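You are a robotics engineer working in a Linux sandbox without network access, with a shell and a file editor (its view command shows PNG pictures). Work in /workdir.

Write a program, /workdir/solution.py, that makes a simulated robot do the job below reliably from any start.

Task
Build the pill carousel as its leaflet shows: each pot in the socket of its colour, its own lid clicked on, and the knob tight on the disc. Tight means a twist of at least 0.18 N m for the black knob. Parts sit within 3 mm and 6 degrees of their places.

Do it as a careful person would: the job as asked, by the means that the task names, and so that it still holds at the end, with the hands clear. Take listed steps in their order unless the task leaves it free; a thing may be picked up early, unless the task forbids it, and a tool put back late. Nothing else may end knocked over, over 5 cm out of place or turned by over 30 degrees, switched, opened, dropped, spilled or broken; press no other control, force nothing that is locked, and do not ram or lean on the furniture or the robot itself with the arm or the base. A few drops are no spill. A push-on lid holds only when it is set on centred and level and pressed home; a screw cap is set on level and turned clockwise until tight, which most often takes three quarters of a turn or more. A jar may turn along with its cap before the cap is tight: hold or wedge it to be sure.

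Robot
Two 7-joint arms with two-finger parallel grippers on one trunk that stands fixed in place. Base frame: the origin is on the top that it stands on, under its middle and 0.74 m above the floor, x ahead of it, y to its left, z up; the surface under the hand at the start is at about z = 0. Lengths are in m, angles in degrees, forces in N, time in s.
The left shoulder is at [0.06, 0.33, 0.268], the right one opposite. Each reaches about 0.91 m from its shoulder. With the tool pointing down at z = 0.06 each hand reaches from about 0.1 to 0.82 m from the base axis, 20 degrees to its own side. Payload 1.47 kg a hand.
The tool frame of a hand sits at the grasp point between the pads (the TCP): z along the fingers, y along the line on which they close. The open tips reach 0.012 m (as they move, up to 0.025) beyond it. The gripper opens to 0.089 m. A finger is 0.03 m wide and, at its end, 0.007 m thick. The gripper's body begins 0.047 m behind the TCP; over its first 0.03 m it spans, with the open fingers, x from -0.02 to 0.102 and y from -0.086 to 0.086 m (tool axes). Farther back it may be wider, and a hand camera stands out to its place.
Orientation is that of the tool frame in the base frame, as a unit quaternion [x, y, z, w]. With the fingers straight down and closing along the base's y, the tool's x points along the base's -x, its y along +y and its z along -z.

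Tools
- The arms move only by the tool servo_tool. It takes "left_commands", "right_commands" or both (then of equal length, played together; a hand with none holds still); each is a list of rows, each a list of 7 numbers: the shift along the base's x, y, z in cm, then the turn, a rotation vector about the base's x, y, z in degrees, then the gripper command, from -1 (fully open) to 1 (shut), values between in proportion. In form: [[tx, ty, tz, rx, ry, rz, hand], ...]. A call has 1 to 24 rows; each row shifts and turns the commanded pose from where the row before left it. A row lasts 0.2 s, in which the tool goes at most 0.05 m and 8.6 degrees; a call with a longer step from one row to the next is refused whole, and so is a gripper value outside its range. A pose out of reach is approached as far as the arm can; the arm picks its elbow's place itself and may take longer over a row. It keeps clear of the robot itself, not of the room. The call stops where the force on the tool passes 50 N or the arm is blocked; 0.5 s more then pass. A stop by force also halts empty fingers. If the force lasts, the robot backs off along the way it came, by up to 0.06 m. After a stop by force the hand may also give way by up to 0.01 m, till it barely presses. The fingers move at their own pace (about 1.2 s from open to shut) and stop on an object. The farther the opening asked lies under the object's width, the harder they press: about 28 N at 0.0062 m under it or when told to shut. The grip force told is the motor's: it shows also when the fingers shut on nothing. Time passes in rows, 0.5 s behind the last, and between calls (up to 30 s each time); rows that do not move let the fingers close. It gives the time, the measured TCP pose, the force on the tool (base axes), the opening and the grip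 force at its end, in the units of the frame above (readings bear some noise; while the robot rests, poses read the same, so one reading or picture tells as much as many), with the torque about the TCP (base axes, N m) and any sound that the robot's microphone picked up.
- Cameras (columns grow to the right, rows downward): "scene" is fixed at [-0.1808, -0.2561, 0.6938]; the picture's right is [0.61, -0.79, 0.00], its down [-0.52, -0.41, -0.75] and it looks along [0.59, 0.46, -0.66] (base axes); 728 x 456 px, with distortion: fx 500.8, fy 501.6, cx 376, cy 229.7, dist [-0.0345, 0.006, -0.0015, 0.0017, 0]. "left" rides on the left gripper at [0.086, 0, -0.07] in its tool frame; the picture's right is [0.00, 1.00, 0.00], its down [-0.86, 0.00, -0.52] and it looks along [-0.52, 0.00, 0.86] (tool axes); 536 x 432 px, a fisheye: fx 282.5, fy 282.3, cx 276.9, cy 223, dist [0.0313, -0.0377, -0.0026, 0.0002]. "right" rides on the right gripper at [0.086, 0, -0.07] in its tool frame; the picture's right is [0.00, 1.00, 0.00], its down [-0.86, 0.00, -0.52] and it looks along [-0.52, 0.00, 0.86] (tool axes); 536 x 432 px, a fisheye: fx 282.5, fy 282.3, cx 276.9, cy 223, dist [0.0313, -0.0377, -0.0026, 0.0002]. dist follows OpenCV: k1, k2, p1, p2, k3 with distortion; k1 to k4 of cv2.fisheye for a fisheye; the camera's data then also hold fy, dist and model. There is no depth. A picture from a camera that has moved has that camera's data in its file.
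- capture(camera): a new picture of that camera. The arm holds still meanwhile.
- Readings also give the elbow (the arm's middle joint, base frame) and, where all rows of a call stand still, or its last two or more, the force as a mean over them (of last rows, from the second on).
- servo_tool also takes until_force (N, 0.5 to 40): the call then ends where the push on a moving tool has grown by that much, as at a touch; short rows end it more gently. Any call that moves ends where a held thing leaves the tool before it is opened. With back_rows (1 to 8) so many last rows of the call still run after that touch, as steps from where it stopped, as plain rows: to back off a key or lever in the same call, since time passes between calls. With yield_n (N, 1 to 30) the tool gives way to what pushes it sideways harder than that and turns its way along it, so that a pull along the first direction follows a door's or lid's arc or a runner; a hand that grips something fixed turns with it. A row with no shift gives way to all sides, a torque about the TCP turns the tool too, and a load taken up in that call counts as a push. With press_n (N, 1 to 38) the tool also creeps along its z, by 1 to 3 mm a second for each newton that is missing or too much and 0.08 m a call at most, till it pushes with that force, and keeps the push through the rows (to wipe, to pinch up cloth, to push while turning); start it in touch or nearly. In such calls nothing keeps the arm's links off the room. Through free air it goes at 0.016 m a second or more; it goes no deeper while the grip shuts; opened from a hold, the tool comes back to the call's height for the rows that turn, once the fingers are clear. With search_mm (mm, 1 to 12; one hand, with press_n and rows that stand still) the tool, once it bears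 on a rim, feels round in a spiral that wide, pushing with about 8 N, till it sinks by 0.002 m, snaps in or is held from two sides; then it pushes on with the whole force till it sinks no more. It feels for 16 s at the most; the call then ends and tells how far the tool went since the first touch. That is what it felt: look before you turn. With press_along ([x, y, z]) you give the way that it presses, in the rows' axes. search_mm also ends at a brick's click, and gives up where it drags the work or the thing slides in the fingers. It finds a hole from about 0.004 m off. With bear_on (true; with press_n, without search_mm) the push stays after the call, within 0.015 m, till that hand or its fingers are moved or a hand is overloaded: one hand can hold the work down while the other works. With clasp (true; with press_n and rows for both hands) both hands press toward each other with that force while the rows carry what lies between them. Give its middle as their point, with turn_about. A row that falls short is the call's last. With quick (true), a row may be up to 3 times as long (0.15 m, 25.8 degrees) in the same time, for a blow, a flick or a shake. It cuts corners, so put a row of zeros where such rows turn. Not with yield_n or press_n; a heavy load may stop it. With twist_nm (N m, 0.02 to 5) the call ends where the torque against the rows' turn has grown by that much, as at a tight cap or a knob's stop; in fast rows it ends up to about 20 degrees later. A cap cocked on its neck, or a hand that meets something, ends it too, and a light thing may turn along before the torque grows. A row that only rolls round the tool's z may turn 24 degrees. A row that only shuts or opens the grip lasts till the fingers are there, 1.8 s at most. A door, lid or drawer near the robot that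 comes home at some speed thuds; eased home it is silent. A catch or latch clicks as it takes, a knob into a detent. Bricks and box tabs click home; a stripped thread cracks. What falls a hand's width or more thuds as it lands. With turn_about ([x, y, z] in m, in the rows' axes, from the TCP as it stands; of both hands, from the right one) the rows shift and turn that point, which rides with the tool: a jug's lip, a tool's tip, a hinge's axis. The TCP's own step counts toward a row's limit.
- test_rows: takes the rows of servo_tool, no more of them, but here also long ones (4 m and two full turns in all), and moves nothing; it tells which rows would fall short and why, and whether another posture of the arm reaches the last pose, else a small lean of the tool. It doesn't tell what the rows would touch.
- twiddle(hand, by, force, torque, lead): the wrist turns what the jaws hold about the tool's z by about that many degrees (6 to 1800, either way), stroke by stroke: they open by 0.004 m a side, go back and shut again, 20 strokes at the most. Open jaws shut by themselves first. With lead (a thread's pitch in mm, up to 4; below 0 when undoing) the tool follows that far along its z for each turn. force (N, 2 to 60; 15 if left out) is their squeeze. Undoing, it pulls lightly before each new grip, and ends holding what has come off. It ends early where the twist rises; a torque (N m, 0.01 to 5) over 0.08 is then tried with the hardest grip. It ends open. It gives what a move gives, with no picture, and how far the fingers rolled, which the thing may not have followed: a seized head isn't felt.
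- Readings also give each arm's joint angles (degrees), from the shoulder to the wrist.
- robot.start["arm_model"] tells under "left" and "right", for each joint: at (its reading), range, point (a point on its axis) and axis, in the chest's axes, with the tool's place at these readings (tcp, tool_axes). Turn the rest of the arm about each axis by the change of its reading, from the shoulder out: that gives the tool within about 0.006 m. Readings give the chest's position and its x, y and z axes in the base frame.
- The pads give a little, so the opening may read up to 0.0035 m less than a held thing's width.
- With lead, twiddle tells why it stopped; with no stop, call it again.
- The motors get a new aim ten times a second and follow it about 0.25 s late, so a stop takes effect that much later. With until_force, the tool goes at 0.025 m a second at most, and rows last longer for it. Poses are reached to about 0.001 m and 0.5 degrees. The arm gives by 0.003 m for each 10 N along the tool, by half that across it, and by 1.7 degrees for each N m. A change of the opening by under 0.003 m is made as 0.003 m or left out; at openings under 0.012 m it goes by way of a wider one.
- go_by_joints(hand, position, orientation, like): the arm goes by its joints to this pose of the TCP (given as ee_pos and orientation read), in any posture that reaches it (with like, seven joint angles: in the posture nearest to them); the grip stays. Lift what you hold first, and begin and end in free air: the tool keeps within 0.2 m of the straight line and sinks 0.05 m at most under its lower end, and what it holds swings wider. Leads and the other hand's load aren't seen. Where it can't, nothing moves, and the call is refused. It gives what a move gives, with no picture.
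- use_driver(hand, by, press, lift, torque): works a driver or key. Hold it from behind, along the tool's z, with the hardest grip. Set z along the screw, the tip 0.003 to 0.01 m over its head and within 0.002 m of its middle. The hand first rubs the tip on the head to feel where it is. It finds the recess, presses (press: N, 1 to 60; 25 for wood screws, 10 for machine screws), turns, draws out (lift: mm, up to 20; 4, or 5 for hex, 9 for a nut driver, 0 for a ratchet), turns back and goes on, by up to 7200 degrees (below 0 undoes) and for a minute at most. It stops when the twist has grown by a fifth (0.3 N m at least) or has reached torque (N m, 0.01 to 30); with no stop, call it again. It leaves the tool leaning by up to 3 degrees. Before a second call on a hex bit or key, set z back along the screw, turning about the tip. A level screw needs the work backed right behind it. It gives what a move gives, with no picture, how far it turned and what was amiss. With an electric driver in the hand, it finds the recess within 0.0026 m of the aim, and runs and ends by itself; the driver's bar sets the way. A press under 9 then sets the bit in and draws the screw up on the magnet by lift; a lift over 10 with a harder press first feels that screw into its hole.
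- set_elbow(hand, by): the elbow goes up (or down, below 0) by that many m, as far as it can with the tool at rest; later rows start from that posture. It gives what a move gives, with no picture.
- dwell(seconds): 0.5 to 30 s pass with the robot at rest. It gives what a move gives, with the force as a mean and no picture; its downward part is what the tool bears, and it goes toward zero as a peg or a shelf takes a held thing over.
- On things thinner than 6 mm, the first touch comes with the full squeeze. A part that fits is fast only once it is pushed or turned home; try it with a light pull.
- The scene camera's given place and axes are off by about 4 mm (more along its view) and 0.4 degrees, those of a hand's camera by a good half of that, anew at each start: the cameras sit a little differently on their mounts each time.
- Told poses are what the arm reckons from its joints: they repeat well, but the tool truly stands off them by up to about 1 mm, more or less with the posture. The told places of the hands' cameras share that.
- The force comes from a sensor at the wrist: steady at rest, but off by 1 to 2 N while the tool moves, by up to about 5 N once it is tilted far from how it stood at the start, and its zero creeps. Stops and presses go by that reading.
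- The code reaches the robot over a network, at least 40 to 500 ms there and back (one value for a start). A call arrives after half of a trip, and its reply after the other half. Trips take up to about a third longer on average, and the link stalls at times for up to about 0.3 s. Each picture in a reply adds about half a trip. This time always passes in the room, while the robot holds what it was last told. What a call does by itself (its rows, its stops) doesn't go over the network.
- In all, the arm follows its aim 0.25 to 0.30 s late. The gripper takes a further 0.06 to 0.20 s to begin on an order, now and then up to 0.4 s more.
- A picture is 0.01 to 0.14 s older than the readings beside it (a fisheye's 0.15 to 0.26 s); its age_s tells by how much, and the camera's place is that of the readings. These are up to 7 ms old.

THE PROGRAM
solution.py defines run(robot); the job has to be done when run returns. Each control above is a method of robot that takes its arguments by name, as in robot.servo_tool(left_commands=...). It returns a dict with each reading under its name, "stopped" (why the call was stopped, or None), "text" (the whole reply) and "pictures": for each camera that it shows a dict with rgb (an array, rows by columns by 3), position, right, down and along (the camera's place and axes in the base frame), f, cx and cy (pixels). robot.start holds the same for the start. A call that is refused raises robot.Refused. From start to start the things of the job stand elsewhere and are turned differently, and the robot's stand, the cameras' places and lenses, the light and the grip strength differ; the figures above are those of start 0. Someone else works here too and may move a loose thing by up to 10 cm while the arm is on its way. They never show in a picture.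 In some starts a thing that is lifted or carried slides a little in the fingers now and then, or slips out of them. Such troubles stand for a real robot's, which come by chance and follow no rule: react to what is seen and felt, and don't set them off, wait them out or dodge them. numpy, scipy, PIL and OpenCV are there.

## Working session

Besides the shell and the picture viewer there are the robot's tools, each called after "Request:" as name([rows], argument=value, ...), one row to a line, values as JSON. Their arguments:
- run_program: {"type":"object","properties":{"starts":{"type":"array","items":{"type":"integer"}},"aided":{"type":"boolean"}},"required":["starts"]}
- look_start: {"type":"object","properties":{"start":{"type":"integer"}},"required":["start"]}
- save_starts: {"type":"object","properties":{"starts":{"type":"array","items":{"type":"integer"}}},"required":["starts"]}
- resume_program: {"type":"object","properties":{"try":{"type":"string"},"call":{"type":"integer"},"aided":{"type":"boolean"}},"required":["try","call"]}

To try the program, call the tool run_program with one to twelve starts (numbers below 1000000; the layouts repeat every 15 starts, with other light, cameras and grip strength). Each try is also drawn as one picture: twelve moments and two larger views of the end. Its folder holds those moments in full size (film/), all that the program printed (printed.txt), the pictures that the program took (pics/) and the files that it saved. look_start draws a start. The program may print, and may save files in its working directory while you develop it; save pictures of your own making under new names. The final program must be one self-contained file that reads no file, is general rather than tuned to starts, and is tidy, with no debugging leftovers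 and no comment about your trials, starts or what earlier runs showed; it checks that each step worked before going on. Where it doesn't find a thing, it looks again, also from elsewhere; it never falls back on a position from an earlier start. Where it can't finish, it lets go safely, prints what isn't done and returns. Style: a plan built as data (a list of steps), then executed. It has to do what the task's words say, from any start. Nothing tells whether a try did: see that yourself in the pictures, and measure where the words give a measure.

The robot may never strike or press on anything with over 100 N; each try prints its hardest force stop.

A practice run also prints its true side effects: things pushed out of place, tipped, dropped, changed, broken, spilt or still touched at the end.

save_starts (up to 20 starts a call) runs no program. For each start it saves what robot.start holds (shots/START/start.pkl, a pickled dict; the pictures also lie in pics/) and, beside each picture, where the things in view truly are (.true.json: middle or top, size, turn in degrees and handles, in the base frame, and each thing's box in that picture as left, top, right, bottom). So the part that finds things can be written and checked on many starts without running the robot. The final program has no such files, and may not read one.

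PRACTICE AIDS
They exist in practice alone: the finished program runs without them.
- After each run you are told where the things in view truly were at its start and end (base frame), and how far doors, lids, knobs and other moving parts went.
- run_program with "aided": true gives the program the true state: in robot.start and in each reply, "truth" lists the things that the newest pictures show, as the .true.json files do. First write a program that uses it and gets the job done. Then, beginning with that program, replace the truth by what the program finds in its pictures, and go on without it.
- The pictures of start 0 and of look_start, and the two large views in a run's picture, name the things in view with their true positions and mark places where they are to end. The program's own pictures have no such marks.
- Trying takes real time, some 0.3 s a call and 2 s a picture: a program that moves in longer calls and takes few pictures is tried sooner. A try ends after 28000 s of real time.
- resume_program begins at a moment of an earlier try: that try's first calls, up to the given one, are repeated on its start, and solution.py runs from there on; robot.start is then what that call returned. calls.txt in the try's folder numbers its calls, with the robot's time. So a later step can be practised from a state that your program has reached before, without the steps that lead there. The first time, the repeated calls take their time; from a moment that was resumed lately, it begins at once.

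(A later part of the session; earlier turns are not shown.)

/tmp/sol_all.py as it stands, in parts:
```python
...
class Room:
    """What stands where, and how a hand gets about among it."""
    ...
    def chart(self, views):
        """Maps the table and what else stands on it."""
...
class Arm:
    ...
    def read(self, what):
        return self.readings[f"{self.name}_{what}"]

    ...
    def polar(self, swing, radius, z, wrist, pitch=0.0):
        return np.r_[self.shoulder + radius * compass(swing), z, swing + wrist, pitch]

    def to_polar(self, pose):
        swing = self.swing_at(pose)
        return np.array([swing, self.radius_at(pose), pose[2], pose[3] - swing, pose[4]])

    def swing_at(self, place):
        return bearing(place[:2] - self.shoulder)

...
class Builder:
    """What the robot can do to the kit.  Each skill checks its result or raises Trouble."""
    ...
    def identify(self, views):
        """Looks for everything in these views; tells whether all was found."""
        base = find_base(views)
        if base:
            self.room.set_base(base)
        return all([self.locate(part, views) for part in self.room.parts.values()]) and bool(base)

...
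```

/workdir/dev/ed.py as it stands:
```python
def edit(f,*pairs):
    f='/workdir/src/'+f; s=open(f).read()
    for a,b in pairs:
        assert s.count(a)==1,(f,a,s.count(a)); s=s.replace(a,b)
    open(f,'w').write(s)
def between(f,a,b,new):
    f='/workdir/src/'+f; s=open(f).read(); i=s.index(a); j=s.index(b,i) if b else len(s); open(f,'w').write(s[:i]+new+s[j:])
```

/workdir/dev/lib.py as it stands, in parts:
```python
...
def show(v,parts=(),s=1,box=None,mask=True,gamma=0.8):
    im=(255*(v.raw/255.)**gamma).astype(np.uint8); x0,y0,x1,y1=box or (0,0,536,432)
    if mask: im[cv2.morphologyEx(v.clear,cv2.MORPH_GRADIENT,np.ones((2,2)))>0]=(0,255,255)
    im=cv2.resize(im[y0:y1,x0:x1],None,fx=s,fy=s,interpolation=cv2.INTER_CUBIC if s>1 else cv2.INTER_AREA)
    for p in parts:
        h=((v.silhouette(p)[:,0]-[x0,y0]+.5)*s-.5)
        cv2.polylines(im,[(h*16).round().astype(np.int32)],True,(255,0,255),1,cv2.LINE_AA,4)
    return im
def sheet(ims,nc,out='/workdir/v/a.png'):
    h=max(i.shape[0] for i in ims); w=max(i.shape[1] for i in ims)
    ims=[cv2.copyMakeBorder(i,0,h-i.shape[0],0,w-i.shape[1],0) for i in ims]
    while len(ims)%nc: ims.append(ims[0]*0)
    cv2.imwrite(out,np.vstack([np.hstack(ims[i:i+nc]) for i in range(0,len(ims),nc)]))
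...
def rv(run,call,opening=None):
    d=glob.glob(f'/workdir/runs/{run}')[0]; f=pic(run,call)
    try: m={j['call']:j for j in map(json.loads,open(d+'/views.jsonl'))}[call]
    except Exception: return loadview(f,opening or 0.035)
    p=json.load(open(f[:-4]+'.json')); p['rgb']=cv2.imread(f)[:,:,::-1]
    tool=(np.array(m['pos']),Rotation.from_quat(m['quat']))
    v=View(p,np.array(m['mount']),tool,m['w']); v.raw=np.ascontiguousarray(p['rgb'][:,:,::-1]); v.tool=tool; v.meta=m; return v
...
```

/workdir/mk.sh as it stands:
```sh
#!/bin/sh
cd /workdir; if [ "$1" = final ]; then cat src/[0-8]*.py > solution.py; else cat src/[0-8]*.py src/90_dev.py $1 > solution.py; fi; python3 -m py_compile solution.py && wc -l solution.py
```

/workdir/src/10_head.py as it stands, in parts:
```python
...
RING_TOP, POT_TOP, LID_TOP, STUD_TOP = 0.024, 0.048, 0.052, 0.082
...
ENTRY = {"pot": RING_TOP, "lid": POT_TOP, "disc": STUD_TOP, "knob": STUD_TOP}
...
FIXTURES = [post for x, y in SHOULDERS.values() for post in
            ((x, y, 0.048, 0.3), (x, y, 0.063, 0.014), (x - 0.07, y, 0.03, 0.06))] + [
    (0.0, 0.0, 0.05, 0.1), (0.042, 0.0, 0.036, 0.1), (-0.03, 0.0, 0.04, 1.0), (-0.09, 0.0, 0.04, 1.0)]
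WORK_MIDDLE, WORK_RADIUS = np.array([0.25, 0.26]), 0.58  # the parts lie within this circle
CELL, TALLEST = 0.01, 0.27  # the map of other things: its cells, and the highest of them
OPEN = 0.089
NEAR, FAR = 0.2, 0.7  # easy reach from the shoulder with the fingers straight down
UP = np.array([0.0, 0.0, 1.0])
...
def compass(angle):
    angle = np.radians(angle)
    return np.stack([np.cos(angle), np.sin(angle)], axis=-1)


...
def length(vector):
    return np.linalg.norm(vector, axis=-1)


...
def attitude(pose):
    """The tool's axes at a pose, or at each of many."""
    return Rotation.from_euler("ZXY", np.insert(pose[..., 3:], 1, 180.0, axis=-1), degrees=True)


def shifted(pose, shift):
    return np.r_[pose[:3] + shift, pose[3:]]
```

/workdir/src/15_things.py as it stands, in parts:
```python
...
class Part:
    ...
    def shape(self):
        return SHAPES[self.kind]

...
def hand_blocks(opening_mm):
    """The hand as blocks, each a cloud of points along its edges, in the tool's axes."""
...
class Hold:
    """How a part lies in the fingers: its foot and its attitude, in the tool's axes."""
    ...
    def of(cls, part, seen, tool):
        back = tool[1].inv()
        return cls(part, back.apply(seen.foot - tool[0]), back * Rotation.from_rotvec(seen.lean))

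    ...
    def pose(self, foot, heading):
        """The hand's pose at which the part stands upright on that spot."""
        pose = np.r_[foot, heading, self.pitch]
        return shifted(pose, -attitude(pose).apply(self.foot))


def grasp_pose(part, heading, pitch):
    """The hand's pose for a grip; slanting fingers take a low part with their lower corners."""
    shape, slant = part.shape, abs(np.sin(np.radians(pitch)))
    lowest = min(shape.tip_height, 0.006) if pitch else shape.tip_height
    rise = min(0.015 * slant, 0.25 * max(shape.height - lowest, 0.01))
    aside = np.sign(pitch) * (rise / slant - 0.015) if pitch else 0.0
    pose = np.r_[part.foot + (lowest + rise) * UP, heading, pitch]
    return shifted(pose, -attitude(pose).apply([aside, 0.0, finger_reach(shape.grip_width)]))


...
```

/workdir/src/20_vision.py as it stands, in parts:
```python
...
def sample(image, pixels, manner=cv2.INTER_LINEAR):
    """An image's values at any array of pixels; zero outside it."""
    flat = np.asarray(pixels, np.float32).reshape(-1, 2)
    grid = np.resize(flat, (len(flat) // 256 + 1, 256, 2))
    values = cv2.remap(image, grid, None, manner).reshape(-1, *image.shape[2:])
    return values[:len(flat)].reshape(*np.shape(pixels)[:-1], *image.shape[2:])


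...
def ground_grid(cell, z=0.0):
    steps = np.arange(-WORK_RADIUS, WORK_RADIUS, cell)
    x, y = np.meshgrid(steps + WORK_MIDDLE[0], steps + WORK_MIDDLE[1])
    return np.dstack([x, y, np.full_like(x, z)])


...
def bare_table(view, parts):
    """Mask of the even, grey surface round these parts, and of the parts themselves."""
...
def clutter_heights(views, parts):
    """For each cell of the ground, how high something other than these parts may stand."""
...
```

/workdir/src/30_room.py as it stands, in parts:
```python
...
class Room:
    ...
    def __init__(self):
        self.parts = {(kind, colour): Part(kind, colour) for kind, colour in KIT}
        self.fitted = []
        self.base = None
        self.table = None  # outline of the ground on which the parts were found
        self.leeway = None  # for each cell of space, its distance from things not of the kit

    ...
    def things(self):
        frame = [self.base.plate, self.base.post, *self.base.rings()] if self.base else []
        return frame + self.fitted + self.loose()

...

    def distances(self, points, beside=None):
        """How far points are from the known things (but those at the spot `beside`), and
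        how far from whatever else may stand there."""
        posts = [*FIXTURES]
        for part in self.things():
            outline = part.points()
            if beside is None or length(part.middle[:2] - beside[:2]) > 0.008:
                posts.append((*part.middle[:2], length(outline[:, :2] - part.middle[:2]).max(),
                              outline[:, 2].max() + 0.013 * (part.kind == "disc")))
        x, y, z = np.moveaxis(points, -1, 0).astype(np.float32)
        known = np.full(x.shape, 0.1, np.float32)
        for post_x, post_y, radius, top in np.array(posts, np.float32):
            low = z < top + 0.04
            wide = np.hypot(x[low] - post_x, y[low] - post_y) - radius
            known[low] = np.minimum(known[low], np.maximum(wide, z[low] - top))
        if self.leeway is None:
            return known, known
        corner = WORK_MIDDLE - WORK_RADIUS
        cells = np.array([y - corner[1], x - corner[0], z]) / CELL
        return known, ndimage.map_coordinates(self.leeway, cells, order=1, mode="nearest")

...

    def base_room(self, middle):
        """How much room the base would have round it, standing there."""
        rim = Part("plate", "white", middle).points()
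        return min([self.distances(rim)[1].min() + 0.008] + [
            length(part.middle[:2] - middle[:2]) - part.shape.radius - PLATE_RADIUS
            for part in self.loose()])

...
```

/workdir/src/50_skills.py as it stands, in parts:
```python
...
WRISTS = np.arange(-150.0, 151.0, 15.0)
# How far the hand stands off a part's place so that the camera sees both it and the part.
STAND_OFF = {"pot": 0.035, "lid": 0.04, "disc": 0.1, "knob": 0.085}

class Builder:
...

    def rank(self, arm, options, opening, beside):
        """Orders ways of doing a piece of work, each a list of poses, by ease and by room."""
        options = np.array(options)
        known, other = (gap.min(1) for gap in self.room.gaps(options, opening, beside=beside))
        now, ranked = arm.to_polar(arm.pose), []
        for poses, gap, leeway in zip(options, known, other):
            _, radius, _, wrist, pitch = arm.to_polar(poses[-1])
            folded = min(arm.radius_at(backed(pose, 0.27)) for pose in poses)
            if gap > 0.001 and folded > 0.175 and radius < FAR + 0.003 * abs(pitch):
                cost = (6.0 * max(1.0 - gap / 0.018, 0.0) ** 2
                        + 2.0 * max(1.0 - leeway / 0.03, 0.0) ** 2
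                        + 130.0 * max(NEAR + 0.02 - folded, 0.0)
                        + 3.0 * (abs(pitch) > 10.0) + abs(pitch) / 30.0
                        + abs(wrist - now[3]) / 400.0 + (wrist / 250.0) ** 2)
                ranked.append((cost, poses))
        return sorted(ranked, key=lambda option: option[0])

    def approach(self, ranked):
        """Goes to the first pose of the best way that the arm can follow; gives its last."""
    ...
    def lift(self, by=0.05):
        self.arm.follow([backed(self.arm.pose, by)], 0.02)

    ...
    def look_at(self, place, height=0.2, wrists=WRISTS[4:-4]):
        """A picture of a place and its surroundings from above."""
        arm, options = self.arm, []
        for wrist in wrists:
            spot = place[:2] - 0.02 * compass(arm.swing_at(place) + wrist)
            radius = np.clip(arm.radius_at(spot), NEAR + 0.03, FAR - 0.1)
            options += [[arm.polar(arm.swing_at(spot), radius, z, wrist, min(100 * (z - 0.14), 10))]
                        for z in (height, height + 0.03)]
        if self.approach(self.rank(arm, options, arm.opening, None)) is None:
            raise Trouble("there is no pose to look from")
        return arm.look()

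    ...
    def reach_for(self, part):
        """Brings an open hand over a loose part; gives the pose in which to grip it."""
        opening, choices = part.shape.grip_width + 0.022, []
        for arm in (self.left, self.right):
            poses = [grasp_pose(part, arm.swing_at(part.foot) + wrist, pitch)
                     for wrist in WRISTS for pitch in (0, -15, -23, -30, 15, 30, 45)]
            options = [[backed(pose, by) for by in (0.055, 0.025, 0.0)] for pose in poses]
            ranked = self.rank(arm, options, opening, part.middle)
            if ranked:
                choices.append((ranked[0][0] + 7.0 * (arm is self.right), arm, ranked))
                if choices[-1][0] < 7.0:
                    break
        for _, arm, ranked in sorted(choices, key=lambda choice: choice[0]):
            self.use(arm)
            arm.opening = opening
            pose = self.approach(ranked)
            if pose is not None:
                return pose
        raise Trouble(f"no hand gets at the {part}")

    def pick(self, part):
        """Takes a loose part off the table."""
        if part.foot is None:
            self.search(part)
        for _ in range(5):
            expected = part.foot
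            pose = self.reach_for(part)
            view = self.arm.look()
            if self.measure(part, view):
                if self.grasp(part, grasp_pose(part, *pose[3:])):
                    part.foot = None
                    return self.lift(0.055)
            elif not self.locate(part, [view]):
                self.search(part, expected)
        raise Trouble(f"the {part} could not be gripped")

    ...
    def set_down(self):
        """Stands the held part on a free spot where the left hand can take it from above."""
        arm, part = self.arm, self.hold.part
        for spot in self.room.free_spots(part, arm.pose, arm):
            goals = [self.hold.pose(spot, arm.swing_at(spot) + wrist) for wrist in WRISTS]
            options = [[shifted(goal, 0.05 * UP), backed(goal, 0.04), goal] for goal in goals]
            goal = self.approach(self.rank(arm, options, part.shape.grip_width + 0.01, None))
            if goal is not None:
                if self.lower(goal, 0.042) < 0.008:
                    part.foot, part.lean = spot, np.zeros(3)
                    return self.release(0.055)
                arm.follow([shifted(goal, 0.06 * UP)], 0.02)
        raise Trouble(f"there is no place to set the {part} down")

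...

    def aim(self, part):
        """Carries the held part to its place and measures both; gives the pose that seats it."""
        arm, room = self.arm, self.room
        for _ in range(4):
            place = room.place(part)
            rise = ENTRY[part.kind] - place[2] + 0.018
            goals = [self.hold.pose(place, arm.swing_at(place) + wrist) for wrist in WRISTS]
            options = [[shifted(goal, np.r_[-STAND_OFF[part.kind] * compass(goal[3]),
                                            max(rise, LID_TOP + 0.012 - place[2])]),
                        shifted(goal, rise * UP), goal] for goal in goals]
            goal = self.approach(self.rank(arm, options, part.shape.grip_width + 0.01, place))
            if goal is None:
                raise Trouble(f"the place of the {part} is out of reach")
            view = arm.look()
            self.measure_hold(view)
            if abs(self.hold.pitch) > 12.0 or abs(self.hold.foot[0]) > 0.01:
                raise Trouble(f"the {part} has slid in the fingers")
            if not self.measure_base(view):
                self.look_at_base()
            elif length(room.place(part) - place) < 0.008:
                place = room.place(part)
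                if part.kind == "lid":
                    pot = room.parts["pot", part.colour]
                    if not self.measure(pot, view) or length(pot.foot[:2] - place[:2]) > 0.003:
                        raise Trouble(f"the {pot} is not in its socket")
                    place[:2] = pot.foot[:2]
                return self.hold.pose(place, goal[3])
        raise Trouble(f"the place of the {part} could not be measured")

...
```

```bash
cd /workdir/dev; python3 - <<'EOF'
from ed import *
between('30_room.py','    def distances(','    def base_room(','''    def posts(self, beside=None):
        """The known things, but for those at one spot, as upright posts: x, y, radius, top."""
        posts = [*FIXTURES]
        for part in self.things():
            outline, middle = part.points(), part.middle[:2]
            if beside is None or length(middle - beside[:2]) > 0.008:
                hub = 0.013 if part.kind == "disc" else 0.0
                posts.append((*middle, length(outline[:, :2] - middle).max(),
                              outline[:, 2].max() + hub))
        return np.array(posts, np.float32)

    def distances(self, points, beside=None):
        """How far points are from the known things, and from whatever else may stand there."""
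        x, y, z = np.moveaxis(points, -1, 0).astype(np.float32)
        known = np.full(x.shape, 0.1, np.float32)
        for post_x, post_y, radius, top in self.posts(beside):
            low = z < top + 0.04
            wide = np.hypot(x[low] - post_x, y[low] - post_y) - radius
            known[low] = np.minimum(known[low], np.maximum(wide, z[low] - top))
        cells = np.array([y - CORNER[1], x - CORNER[0], z]) / CELL
        return known, ndimage.map_coordinates(self.leeway, cells, order=1, mode="nearest")

    def gaps(self, poses, opening, hold=None, beside=None):
        """The same two distances for a hand and its load, at each of these poses."""
        return [gap.min(-1) for gap in self.distances(hand_points(poses, opening, hold), beside)]

    def relief(self, posts, margin, leeway):
        """A function that gives the height of the ground under points, with things widened."""
        fine = CELL / 3
        levels = ((self.leeway < leeway) * np.arange(self.leeway.shape[2])).max(2) * CELL
        heights = np.kron(levels, np.ones((3, 3)))[1:, 1:].astype(np.float32)
        for x, y, radius, top in sorted(posts.tolist(), key=lambda post: post[3]):
            post = cv2.circle(np.zeros_like(heights), (([x, y] - CORNER) / fine).round().astype(int),
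                              round((radius + margin) / fine), top, -1)
            heights = np.maximum(heights, post)
        return lambda points: sample(heights, (points[..., :2] - CORNER) / fine, cv2.INTER_NEAREST)

    def route(self, arm, goal, hold=None):
        """A clear way round the shoulder to a pose: short, and with a load also low and, where
        that costs little, not over other things."""
        start, end = arm.to_polar(arm.pose), arm.to_polar(goal)
        shares = np.linspace(0.0, 1.0, 25)
        busy = min(max(abs(end - start)[[0, 3, 4]]) / 30.0, 1.0)
        bow = np.minimum(np.minimum(shares, 1.0 - shares) * 4.0, 1.0)
        ways = []
        for bulge, timing in itertools.product((0.0, 0.04, -0.04, 0.09, -0.09, 0.15, -0.15),
                                               ((0.0, 1.0), (0.2, 0.8), (0.1, 0.5), (0.5, 0.9))):
            way = start + shares[:, None] * (end - start)
            way[:, 3:] = start[3:] + (end - start)[3:] * np.interp(shares, timing, [0, 1])[:, None]
            way[:, 1] += (np.clip(way[:, 1] + bulge, NEAR + 0.03, FAR) - way[:, 1]) * bow * busy
            ways.append([arm.polar(*mark) for mark in way])
        ways = np.array(ways)

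        opening = max(arm.read("gripper_width"), arm.opening)
        known, other = (gap.min() for gap in self.gaps(ways[0, ::24], opening, hold))
        ground = self.relief(self.posts(), min(known - 0.004, 0.012), min(other - 0.012, 0.018))
        points = hand_points(ways, opening, hold)
        under = ground(points)
        rise = np.where(under > 0.0, under + 0.011 - points[..., 2], -1.0).max(-1)
        need = ways[..., 2] + rise
        need[:, ::24] = np.maximum(need[:, ::24], ways[:, ::24, 2])
        strides = length(np.diff(ways * [1, 1, 0, 0.002, 0.002], axis=1))
        along = np.cumsum(np.insert(strides, 0, 0.0, axis=1), axis=1)
        fall = np.maximum(abs(along[:, None] - along[..., None]) - 0.025, 0.0)
        floor = min(start[2], end[2]) if hold else ways[..., 2]
        ways[..., 2] = np.maximum((need[:, None] - fall).max(-1), floor)
        ways[..., 2] = np.minimum(ways[..., 2], max(start[2], end[2], 0.33))

        ways = np.insert(ways, [0, 25], [arm.pose, goal], axis=1)
        change = np.diff(ways, axis=1)
        rows = np.maximum(length(change[..., :3]) / 0.04, length(change[..., 3:]) / 8.0)
        risk = 1.0 + (15.0 * ways[..., 2] + 2.0 * (ground(ways) > 0.0)) * bool(hold)
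        way = ways[((rows * risk[:, 1:]).sum(1) + 200.0 * (need.max(1) > 0.335)).argmin()]
        # Pauses, so that the corners above the two ends are not cut.
        first = [way[1]] * 2 if way[1, 2] > start[2] + 0.004 else []
        last = [way[-2]] * 2 if way[-2, 2] > end[2] + 0.004 else []
        return [*first, *way[2:-2], *last, goal]

''')
edit('30_room.py',('''self.leeway = None  # for each cell of space, its distance from things not of the kit''','''self.leeway = np.ones((*ground_grid(CELL).shape[:2], 2))  # distance from other things'''))
edit('10_head.py',('CELL, TALLEST','CORNER = WORK_MIDDLE - WORK_RADIUS\nCELL, TALLEST'),('(x, y, 0.048, 0.3)','(x, y, 0.048, 0.31)'))
edit('15_things.py',('''def grasp_pose(''','''def hand_points(poses, opening, hold=None):
    """The points of a hand and its load at each of an array of poses."""
    body = np.vstack(hand_blocks(round(opening * 1000)) + ([hold.points()] if hold else []))
    flat = poses.reshape(-1, 5)
    points = flat[:, None, :3] + body @ attitude(flat).as_matrix().transpose(0, 2, 1)
    return points.reshape(*poses.shape[:-1], -1, 3)


def grasp_pose('''))
edit('50_skills.py',
('STAND_OFF = {"pot": 0.035, "lid": 0.04,','STAND_OFF = {"pot": 0.003, "lid": 0.027,'),
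('def rank(self, arm, options, opening, beside):','def rank(self, arm, options, opening, beside=None, wanted_wrist=None):'),
('''        now, ranked = arm.to_polar(arm.pose), []
''','''        wanted_wrist = arm.to_polar(arm.pose)[3] if wanted_wrist is None else wanted_wrist
        ranked = []
'''),
('abs(wrist - now[3]) / 400.0 + (wrist / 250.0) ** 2','abs(wrist - wanted_wrist) / 150.0 + (wrist / 250.0) ** 2'),
('arm.opening, None))','arm.opening))'),('+ 0.01, None))','+ 0.01))'),
('''        opening, choices = part.shape.grip_width + 0.022, []
''','''        opening, choices = part.shape.grip_width + 0.022, []
        upright = replace(part, foot=np.zeros(3), lean=np.zeros(3))
        grip = grasp_pose(upright, 0.0, 0.0)
        ways_in = self.ways_in(Hold.of(part, upright, (grip[:3], attitude(grip))))
        later_wrist = self.left.to_polar(ways_in[0][1][-1])[3] if ways_in else 0.0
'''),
('self.rank(arm, options, opening, part.middle)','self.rank(arm, options, opening, part.middle, later_wrist)'),
('return self.lift(0.055)\n            elif','return self.lift(0.035)\n            elif'),
('''    def aim(self, part):''','''    def ways_in(self, hold):
        """Ways to bring a held part to its place, best first: poses to look, to go in, to rest."""
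        kind, place = hold.part.kind, self.room.place(hold.part)
        rise = ENTRY[kind] - place[2] + 0.021
        goals = [hold.pose(place, self.left.swing_at(place) + wrist) for wrist in WRISTS]
        options = [[shifted(goal, np.r_[-STAND_OFF[kind] * compass(goal[3]), rise]),
                    shifted(goal, rise * UP), goal] for goal in goals]
        return self.rank(self.left, options, hold.part.shape.grip_width + 0.01, place)

    def aim(self, part):'''),
('''            rise = ENTRY[part.kind] - place[2] + 0.018
            goals = [self.hold.pose(place, arm.swing_at(place) + wrist) for wrist in WRISTS]
            options = [[shifted(goal, np.r_[-STAND_OFF[part.kind] * compass(goal[3]),
                                            max(rise, LID_TOP + 0.012 - place[2])]),
                        shifted(goal, rise * UP), goal] for goal in goals]
            goal = self.approach(self.rank(arm, options, part.shape.grip_width + 0.01, place))
''','''            goal = self.approach(self.ways_in(self.hold))
'''))
EOF
../mk.sh
```

```text
1443 solution.py
```

Request:
run_program(starts=[0,2,4,7], aided=true)

```text
start 0: the program ran to its end; ended at 1006 s after 415 calls; force stops 0; side effects: none; picture: runs/013_start0/film.png
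truly, at the start (base frame, m): carousel base middle [0.406, 0.255, 0.041], turned 82.0 degrees; red pill pot middle [0.188, 0.334, 0.018], turned -114.0 degrees; orange pill pot middle [0.422, 0.445, 0.018], turned 86.0 degrees; yellow pill pot middle [0.271, 0.365, 0.018], turned -147.0 degrees; green pill pot middle [0.198, 0.423, 0.018], turned -140.0 degrees; teal pill pot middle [0.335, 0.493, 0.018], turned 120.0 degrees; blue pill pot middle [0.49, 0.5, 0.018], turned -59.0 degrees; purple pill pot middle [0.571, 0.524, 0.018], turned 34.0 degrees; grey locking disc middle [0.16, 0.563, 0.009], turned 144.0 degrees; red pot lid middle [0.226, 0.249, 0.006], turned 178.0 degrees; orange pot lid middle [0.083, 0.081, 0.006], turned 9.0 degrees; yellow pot lid middle [0.375, -0.072, 0.006], turned 97.0 degrees; green pot lid middle [0.533, -0.015, 0.006], turned -33.0 degrees; teal pot lid middle [0.272, 0.075, 0.006], turned 152.0 degrees; blue pot lid middle [0.194, 0.003, 0.006], turned -93.0 degrees; purple pot lid middle [0.4, 0.1, 0.006], turned -20.0 degrees
truly, at the end (base frame, m): carousel base middle [0.414, 0.308, 0.041], turned 85.0 degrees; red pill pot middle [0.348, 0.313, 0.03], turned -119.0 degrees; orange pill pot middle [0.378, 0.362, 0.03], turned 77.0 degrees; teal pill pot middle [0.471, 0.274, 0.03], turned 82.0 degrees; blue pill pot middle [0.423, 0.242, 0.03], turned -93.0 degrees; purple pill pot middle [0.369, 0.259, 0.03], turned 2.0 degrees; grey locking disc middle [0.413, 0.308, 0.061], turned 77.0 degrees; red pot lid middle [0.348, 0.313, 0.045], turned -159.0 degrees; orange pot lid middle [0.378, 0.362, 0.045], turned -19.0 degrees; yellow pot lid middle [0.434, 0.37, 0.045], turned 172.0 degrees; green pot lid middle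 [0.475, 0.331, 0.045], turned 49.0 degrees; teal pot lid middle [0.471, 0.274, 0.045], turned -138.0 degrees; blue pot lid middle [0.423, 0.242, 0.045], turned -34.0 degrees; purple pot lid middle [0.369, 0.259, 0.045], turned 2.0 degrees; black knob middle [0.414, 0.308, 0.081], turned 67.0 degrees; nebuliser compressor middle [0.34, -0.229, 0.046], turned -98.0 degrees
Could not click the teal lid on at try 1: stopped in row 9 (left hand): the held thing left the tool; the commanded pose is now the measured one
Could not click the teal lid on at try 2: the teal lid could not be gripped
The carousel is built.
sim 1006 s, real 921 s, cpu 18, calls 415

start 2: the program ran to its end; ended at 669 s after 335 calls; force stops 0; side effects: pc lid fri is still touched; picture: runs/013_start2/film.png
truly, at the start (base frame, m): carousel base middle [0.232, 0.333, 0.041], turned -75.0 degrees; red pill pot middle [0.106, 0.495, 0.018], turned 8.0 degrees; orange pill pot middle [0.173, 0.509, 0.018], turned 103.0 degrees; yellow pill pot middle [0.297, 0.515, 0.018], turned -159.0 degrees; green pill pot middle [0.02, 0.416, 0.018], turned 125.0 degrees; teal pill pot middle [0.0, 0.57, 0.018], turned 74.0 degrees; blue pill pot middle [0.035, 0.206, 0.018], turned -164.0 degrees; purple pill pot middle [0.272, 0.583, 0.018], turned 50.0 degrees; grey locking disc middle [0.137, 0.607, 0.009], turned -176.0 degrees; red pot lid middle [0.406, 0.028, 0.006], turned 28.0 degrees; orange pot lid middle [0.15, 0.074, 0.006], turned 176.0 degrees; yellow pot lid middle [0.315, 0.054, 0.006], turned 172.0 degrees; green pot lid middle [0.162, 0.16, 0.006], turned -120.0 degrees; teal pot lid middle [0.426, 0.144, 0.006], turned -46.0 degrees; blue pot lid middle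 [0.352, 0.152, 0.006], turned -56.0 degrees; purple pot lid middle [0.146, -0.045, 0.006], turned 35.0 degrees
truly, at the end (base frame, m): carousel base middle [0.273, 0.318, 0.041], turned 60.0 degrees; red pill pot middle [0.216, 0.351, 0.03], turned 71.0 degrees; orange pill pot middle [0.262, 0.384, 0.03], turned -160.0 degrees; yellow pill pot middle [0.318, 0.367, 0.03], turned -145.0 degrees; green pill pot middle [0.339, 0.314, 0.03], turned 17.0 degrees; teal pill pot middle [0.31, 0.264, 0.065], turned -123.0 degrees; blue pill pot middle [0.254, 0.255, 0.03], turned -135.0 degrees; purple pill pot middle [0.212, 0.294, 0.03], turned 180.0 degrees; grey locking disc middle [0.137, 0.607, 0.009], turned -176.0 degrees; red pot lid middle [0.216, 0.351, 0.045], turned -36.0 degrees; orange pot lid middle [0.262, 0.384, 0.045], turned -98.0 degrees; yellow pot lid middle [0.318, 0.367, 0.045], turned -117.0 degrees; green pot lid middle [0.162, 0.16, 0.006], turned -120.0 degrees; teal pot lid middle [0.31, 0.264, 0.081], turned -96.0 degrees; blue pot lid middle [0.254, 0.255, 0.045], turned -159.0 degrees; purple pot lid middle [0.212, 0.294, 0.045], turned -151.0 degrees
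Could not click the teal lid on at try 1: stopped in row 3 (left hand): the held thing left the tool; the commanded pose is now the measured one
Could not click the blue lid on at try 1: stopped in row 3 (left hand): the held thing left the tool; the commanded pose is now the measured one
Could not click the purple lid on at try 1: stopped in row 3 (left hand): the held thing left the tool; the commanded pose is now the measured one
Could not click the green lid on at try 1: the left arm fell short of a pose
                             ~~~~~~~~~~~~~~^^^^^^^^^^^^^^^^^^^^^^^^^^^^^^^^^^^^^^^^^^^
  File "solution.py", line 595, in distances
    for post_x, post_y, radius, top in self.posts(beside):
                                       ~~~~~~~~~~^^^^^^^^
  File "solution.py", line 584, in posts
    outline, middle = part.points(), part.middle[:2]
                      ~~~~~~~~~~~^^
  File "solution.py", line 149, in points
    return self.foot + self.shape.points @ self.axes.T
           ~~~~~~~~~~^~~~~~~~~~~~~~~~~~~~~~~~~~~~~~~~~
TypeError: unsupported operand type(s) for +: 'NoneType' and 'float'

sim 669 s, real 539 s, cpu 15, calls 335

start 4: the program ran to its end; ended at 561 s after 288 calls; force stops 1, the hardest at 58 N; side effects: pc lid tue is still touched; picture: runs/013_start4/film.png
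truly, at the start (base frame, m): carousel base middle [0.36, 0.195, 0.041], turned -108.0 degrees; red pill pot middle [0.195, 0.38, 0.018], turned 149.0 degrees; orange pill pot middle [0.595, 0.492, 0.018], turned 125.0 degrees; yellow pill pot middle [0.21, 0.537, 0.018], turned 70.0 degrees; green pill pot middle [0.484, 0.575, 0.018], turned -10.0 degrees; teal pill pot middle [0.475, 0.329, 0.018], turned -105.0 degrees; blue pill pot middle [0.206, 0.253, 0.018], turned 75.0 degrees; purple pill pot middle [0.278, 0.585, 0.018], turned 39.0 degrees; grey locking disc middle [0.372, 0.538, 0.009], turned 81.0 degrees; red pot lid middle [0.133, -0.031, 0.006], turned 172.0 degrees; orange pot lid middle [0.137, 0.268, 0.006], turned 94.0 degrees; yellow pot lid middle [0.353, -0.078, 0.006], turned -126.0 degrees; green pot lid middle [0.224, 0.459, 0.006], turned -90.0 degrees; teal pot lid middle [0.332, 0.025, 0.006], turned 148.0 degrees; blue pot lid middle [0.121, 0.192, 0.006], turned 106.0 degrees; purple pot lid middle [0.528, -0.037, 0.006], turned 122.0 degrees
truly, at the end (base frame, m): carousel base middle [0.359, 0.196, 0.041], turned -107.0 degrees; red pill pot middle [0.422, 0.176, 0.03], turned 89.0 degrees; orange pill pot middle [0.384, 0.134, 0.065], turned 92.0 degrees; yellow pill pot middle [0.326, 0.139, 0.03], turned -20.0 degrees; green pill pot middle [0.294, 0.186, 0.03], turned -85.0 degrees; teal pill pot middle [0.31, 0.241, 0.03], turned 147.0 degrees; blue pill pot middle [0.364, 0.261, 0.03], turned 75.0 degrees; purple pill pot middle [0.414, 0.232, 0.03], turned -26.0 degrees; grey locking disc middle [0.372, 0.538, 0.009], turned 81.0 degrees; red pot lid middle [0.422, 0.176, 0.045], turned -102.0 degrees; orange pot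 lid middle [0.383, 0.134, 0.08], turned 117.0 degrees; yellow pot lid middle [0.326, 0.139, 0.045], turned 148.0 degrees; green pot lid middle [0.294, 0.186, 0.045], turned -160.0 degrees; teal pot lid middle [0.31, 0.241, 0.045], turned 177.0 degrees; blue pot lid middle [0.364, 0.261, 0.045], turned 160.0 degrees; purple pot lid middle [0.536, -0.085, 0.006], turned 113.0 degrees
Could not click the purple lid on at try 1: stopped in row 3 (left hand): the force on the tool passed its limit at 58 N (the readings are from after the stop); the commanded pose is now the measured one
Could not click the orange lid on at try 1: stopped in row 2 (left hand): the held thing left the tool; the commanded pose is now the measured one
                             ~~~~~~~~~~~~~~^^^^^^^^^^^^^^^^^^^^^^^^^^^^^^^^^^^^^^^^^^^
  File "solution.py", line 595, in distances
    for post_x, post_y, radius, top in self.posts(beside):
                                       ~~~~~~~~~~^^^^^^^^
  File "solution.py", line 584, in posts
    outline, middle = part.points(), part.middle[:2]
                      ~~~~~~~~~~~^^
  File "solution.py", line 149, in points
    return self.foot + self.shape.points @ self.axes.T
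           ~~~~~~~~~~^~~~~~~~~~~~~~~~~~~~~~~~~~~~~~~~~
TypeError: unsupported operand type(s) for +: 'NoneType' and 'float'

sim 561 s, real 452 s, cpu 13, calls 288

start 7: the program ran to its end; ended at 620 s after 334 calls; force stops 2, the hardest at 50 N; side effects: none; picture: runs/013_start7/film.png
truly, at the start (base frame, m): carousel base middle [0.393, 0.248, 0.041], turned -99.0 degrees; red pill pot middle [0.251, 0.493, 0.018], turned -67.0 degrees; orange pill pot middle [0.245, 0.399, 0.018], turned 172.0 degrees; yellow pill pot middle [0.172, 0.207, 0.018], turned 159.0 degrees; green pill pot middle [0.452, 0.405, 0.018], turned 37.0 degrees; teal pill pot middle [0.168, 0.302, 0.018], turned -10.0 degrees; blue pill pot middle [0.558, 0.52, 0.018], turned 28.0 degrees; purple pill pot middle [0.323, 0.434, 0.018], turned 133.0 degrees; grey locking disc middle [0.417, 0.539, 0.009], turned 60.0 degrees; red pot lid middle [0.297, 0.053, 0.006], turned -118.0 degrees; orange pot lid middle [0.12, -0.014, 0.006], turned -123.0 degrees; yellow pot lid middle [0.355, -0.021, 0.006], turned 71.0 degrees; green pot lid middle [0.22, 0.07, 0.006], turned -95.0 degrees; teal pot lid middle [0.393, 0.041, 0.006], turned -48.0 degrees; blue pot lid middle [0.289, -0.075, 0.006], turned -108.0 degrees; purple pot lid middle [0.122, 0.068, 0.006], turned -45.0 degrees
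truly, at the end (base frame, m): carousel base middle [0.393, 0.248, 0.041], turned -99.0 degrees; orange pill pot middle [0.426, 0.191, 0.03], turned 131.0 degrees; yellow pill pot middle [0.369, 0.186, 0.03], turned -179.0 degrees; green pill pot middle [0.33, 0.228, 0.03], turned 9.0 degrees; teal pill pot middle [0.339, 0.285, 0.03], turned -6.0 degrees; blue pill pot middle [0.388, 0.314, 0.03], turned 19.0 degrees; purple pill pot middle [0.441, 0.293, 0.03], turned 108.0 degrees; grey locking disc middle [0.417, 0.539, 0.009], turned 60.0 degrees; red pot lid middle [0.459, 0.238, 0.045], turned -67.0 degrees; orange pot lid middle [0.426, 0.191, 0.045], turned -64.0 degrees; yellow pot lid middle [0.369, 0.186, 0.045], turned 21.0 degrees; green pot lid middle [0.33, 0.228, 0.045], turned -57.0 degrees; teal pot lid middle [0.339, 0.285, 0.045], turned -17.0 degrees; blue pot lid middle [0.289, -0.075, 0.006], turned -108.0 degrees; purple pot lid middle [0.441, 0.293, 0.045], turned 28.0 degrees; black knob middle [0.279, 0.563, 0.011], turned 45.0 degrees
Could not click the blue lid on at try 1: stopped in row 9 (left hand): the force on the tool passed its limit at 50 N (the readings are from after the stop); the commanded pose is now the measured one
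Could not click the blue lid on at try 2: the blue lid could not be gripped
Could not click the blue lid on at try 3: the blue lid could not be gripped
Could not click the blue lid on at try 4: stopped in row 9 (left hand): the force on the tool passed its limit at 50 N (the readings are from after the stop); the commanded pose is now the measured one
Not done: click the blue lid on; turn the base as it stood; put the disc on the post; screw the knob tight
sim 619 s, real 438 s, cpu 15, calls 334
```

```bash
cd /workdir; cat > dev/lg.sh <<'EOF'
#!/bin/bash
# lg.sh run from to
awk -v a=$2 -v b=$3 '{n=substr($2,2)+0} n>=a&&n<=b' /workdir/runs/$1/log.txt | grep -vE "^ *[0-9.]+ #[0-9]+ +(! (aim|pick|approach)|> (lower|grasp|aim))" | sed -E "s/; the commanded pose.*//; s/the force on the tool changed by as much as was asked/TOUCH/; s/\(left hand\)//; s/ +/ /g; s/'until_force'/uf/; s/, /,/g; s/,View//; s/ list =//" | cut -c1-${4:-190}
EOF
chmod +x dev/lg.sh; for s in 4 7; do n=$(grep -m1 "passed its limit" runs/013_start$s/log.txt | awk '{print substr($2,2)}'); dev/lg.sh 013_start$s $((n-4)) $((n+3)); echo; done
```

```text
 393.2 #198 . servo 3 {'press_n': 22.0} [0.3132,0.2386,0.0757] F [-6.1,-0.3,18.5] Tz 0.03 w 0.0152 0.9 ez 0.551 heard: snap
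 394.9 #199 . servo 4 [0.3111,0.2402,0.0953] F [0.0,0.5,-0.4] Tz 0.01 w 0.0144 0.1 ez 0.5427 
 394.9 #199 > fit_lid purple lid@[ 0.5279 -0.0385 -0. ]
 394.9 #199 > pick purple lid@[ 0.5279 -0.0385 -0. ]
 399.0 #201 . servo 13 [0.512,-0.0548,0.0909] F [-31.8,-3.4,21.6] Tz 0.45 w 0.0612 0.1 ez 0.476 
 400.3 #202 . servo 5 [0.5124,-0.057,0.0917] F [-1.0,0.0,2.0] Tz -0.03 w 0.0612 0.1 ez 0.4748 stops so far: 1,the hardest at 58 N | stopped in row 3 : the force on the tool passed its limit 
 400.3 #202 ! fit_lid Trouble('stopped in row 3 : the force on the tool passed its limit at 58 N (the readings are from after the stop)
 400.3 #202 > recover 
 401.9 #203 . servo 1 [0.5105,-0.0573,0.0928] F [-5.4,-0.4,3.5] Tz 0.08 w 0.0696 0.0 ez 0.475 stops so far: 1,the hardest at 58 N
 403.6 #204 . servo 4 [0.5122,-0.0544,0.1316] F [-0.1,0.7,-0.8] Tz 0.01 w 0.0696 0.0 ez 0.484 stops so far: 1,the hardest at 58 N
 403.6 #204 > fit_lid green lid@[ 0.2233 0.4589 -0. ]
 403.6 #204 > pick green lid@[ 0.2233 0.4589 -0. ]

 469.8 #247 . servo 4 [0.2881,-0.0749,0.0814] F [-0.2,0.0,0.0] Tz 0.0 w 0.064 0.1 ez 0.5441 
 469.8 #247 < grasp = False 
 472.0 #249 . servo 2 [0.2881,-0.0749,0.0813] F [-0.1,0.4,0.0] Tz 0.0 w 0.064 0.0 ez 0.5441 
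 472.0 #249 < approach [ 0.2879 -0.0745 0.0262 -30.5988 0. ] [(0,3.3)] [-60.599 0.464 0.026 30. 0. ] J[ 51 12 10 129 -3 39 32]
 472.0 #250 . capture 
 472.0 #250 fit [0.06 0.17 0.29 0. 0. 0. ] 0.89
 472.0 #250 < measure blue lid@[ 0.2879 -0.0745 -0. ] = True blue lid@[ 0.288 -0.0744 -0. ]
 475.5 #251 . servo 13 {uf: 6.0} [0.2883,-0.0736,0.0469] F [-0.1,0.9,0.5] Tz -0.01 w 0.064 0.0 ez 0.5339 stops so far: 1,the hardest at 50 N | stopped in row 9 : the force on the tool passed
 475.5 #251 ! grasp Trouble('stopped in row 9 : the force on the tool passed its limit at 50 N (the readings are from after the stop)
 475.5 #251 ! fit_lid Trouble('stopped in row 9 : the force on the tool passed its limit at 50 N (the readings are from after the stop)
 475.5 #251 > recover 
 476.9 #252 . servo 1 [0.2893,-0.0728,0.0475] F [1.1,3.5,1.5] Tz -0.01 w 0.0717 0.0 ez 0.535 stops so far: 1,the hardest at 50 N
 478.8 #253 . servo 4 [0.2876,-0.0742,0.0876] F [0.1,0.4,0.1] Tz 0.0 w 0.0721 0.0 ez 0.5452 stops so far: 1,the hardest at 50 N
 478.8 #253 > fit_lid purple lid@[ 0.1198 0.0653 -0. ]
 478.8 #253 > pick purple lid@[ 0.1198 0.0653 -0. ]
```

```bash
cd /workdir/dev; cat >> lib.py <<'EOF'
def survey_room(run,n=8):
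    d=glob.glob(f'/workdir/runs/{run}')[0]
    caps=[int(l.split()[0]) for l in open(d+'/calls.txt') if 'capture' in l]
    V=[rv(run,c) for c in caps[:n]]; B=Builder.__new__(Builder); B.room=Room(); B.hold=None; B.identify(V); B.room.chart(V); return B,V
def mapim(H,P,s=5):
    im=cv2.applyColorMap((np.clip(H/0.27,0,1)*255).astype(np.uint8),cv2.COLORMAP_JET); im[H<0.005]=255
    im=cv2.resize(im,None,fx=s,fy=s,interpolation=0)
    for p in P: cv2.circle(im,tuple((((p.foot[:2]-CORNER)/CELL+.5)*s).astype(int)),int(p.shape.radius/CELL*s),(0,0,0),1)
    return np.ascontiguousarray(im[::-1])
EOF
cat > t5.py <<'EOF'
from lib import *
ims=[]
for run,c in (('013_start4',None),('013_start7',250)):
    B,V=survey_room(run); P=B.room.things(); H=clutter_heights(V,P)
    a=V[6].raw.copy(); a[bare_table(V[6],P)>0,1]=200
    ims+=[mapim(H,P,6)[-432:,160:696],a,show(rv(run,c) if c else V[7],mask=False)]
sheet(ims,3)
EOF
python3 t5.py; grep -n "capture" ../runs/013_start4/calls.txt | wc -l; ls ../runs/013_start4/film | head -20 | tr '\n' ' '
```

```text
42
00_0s.png 01_25s.png 02_51s.png 03_82s.png 04_107s.png 05_137s.png 06_177s.png 07_225s.png 08_294s.png 09_384s.png 10_479s.png 11_561s.png 
```

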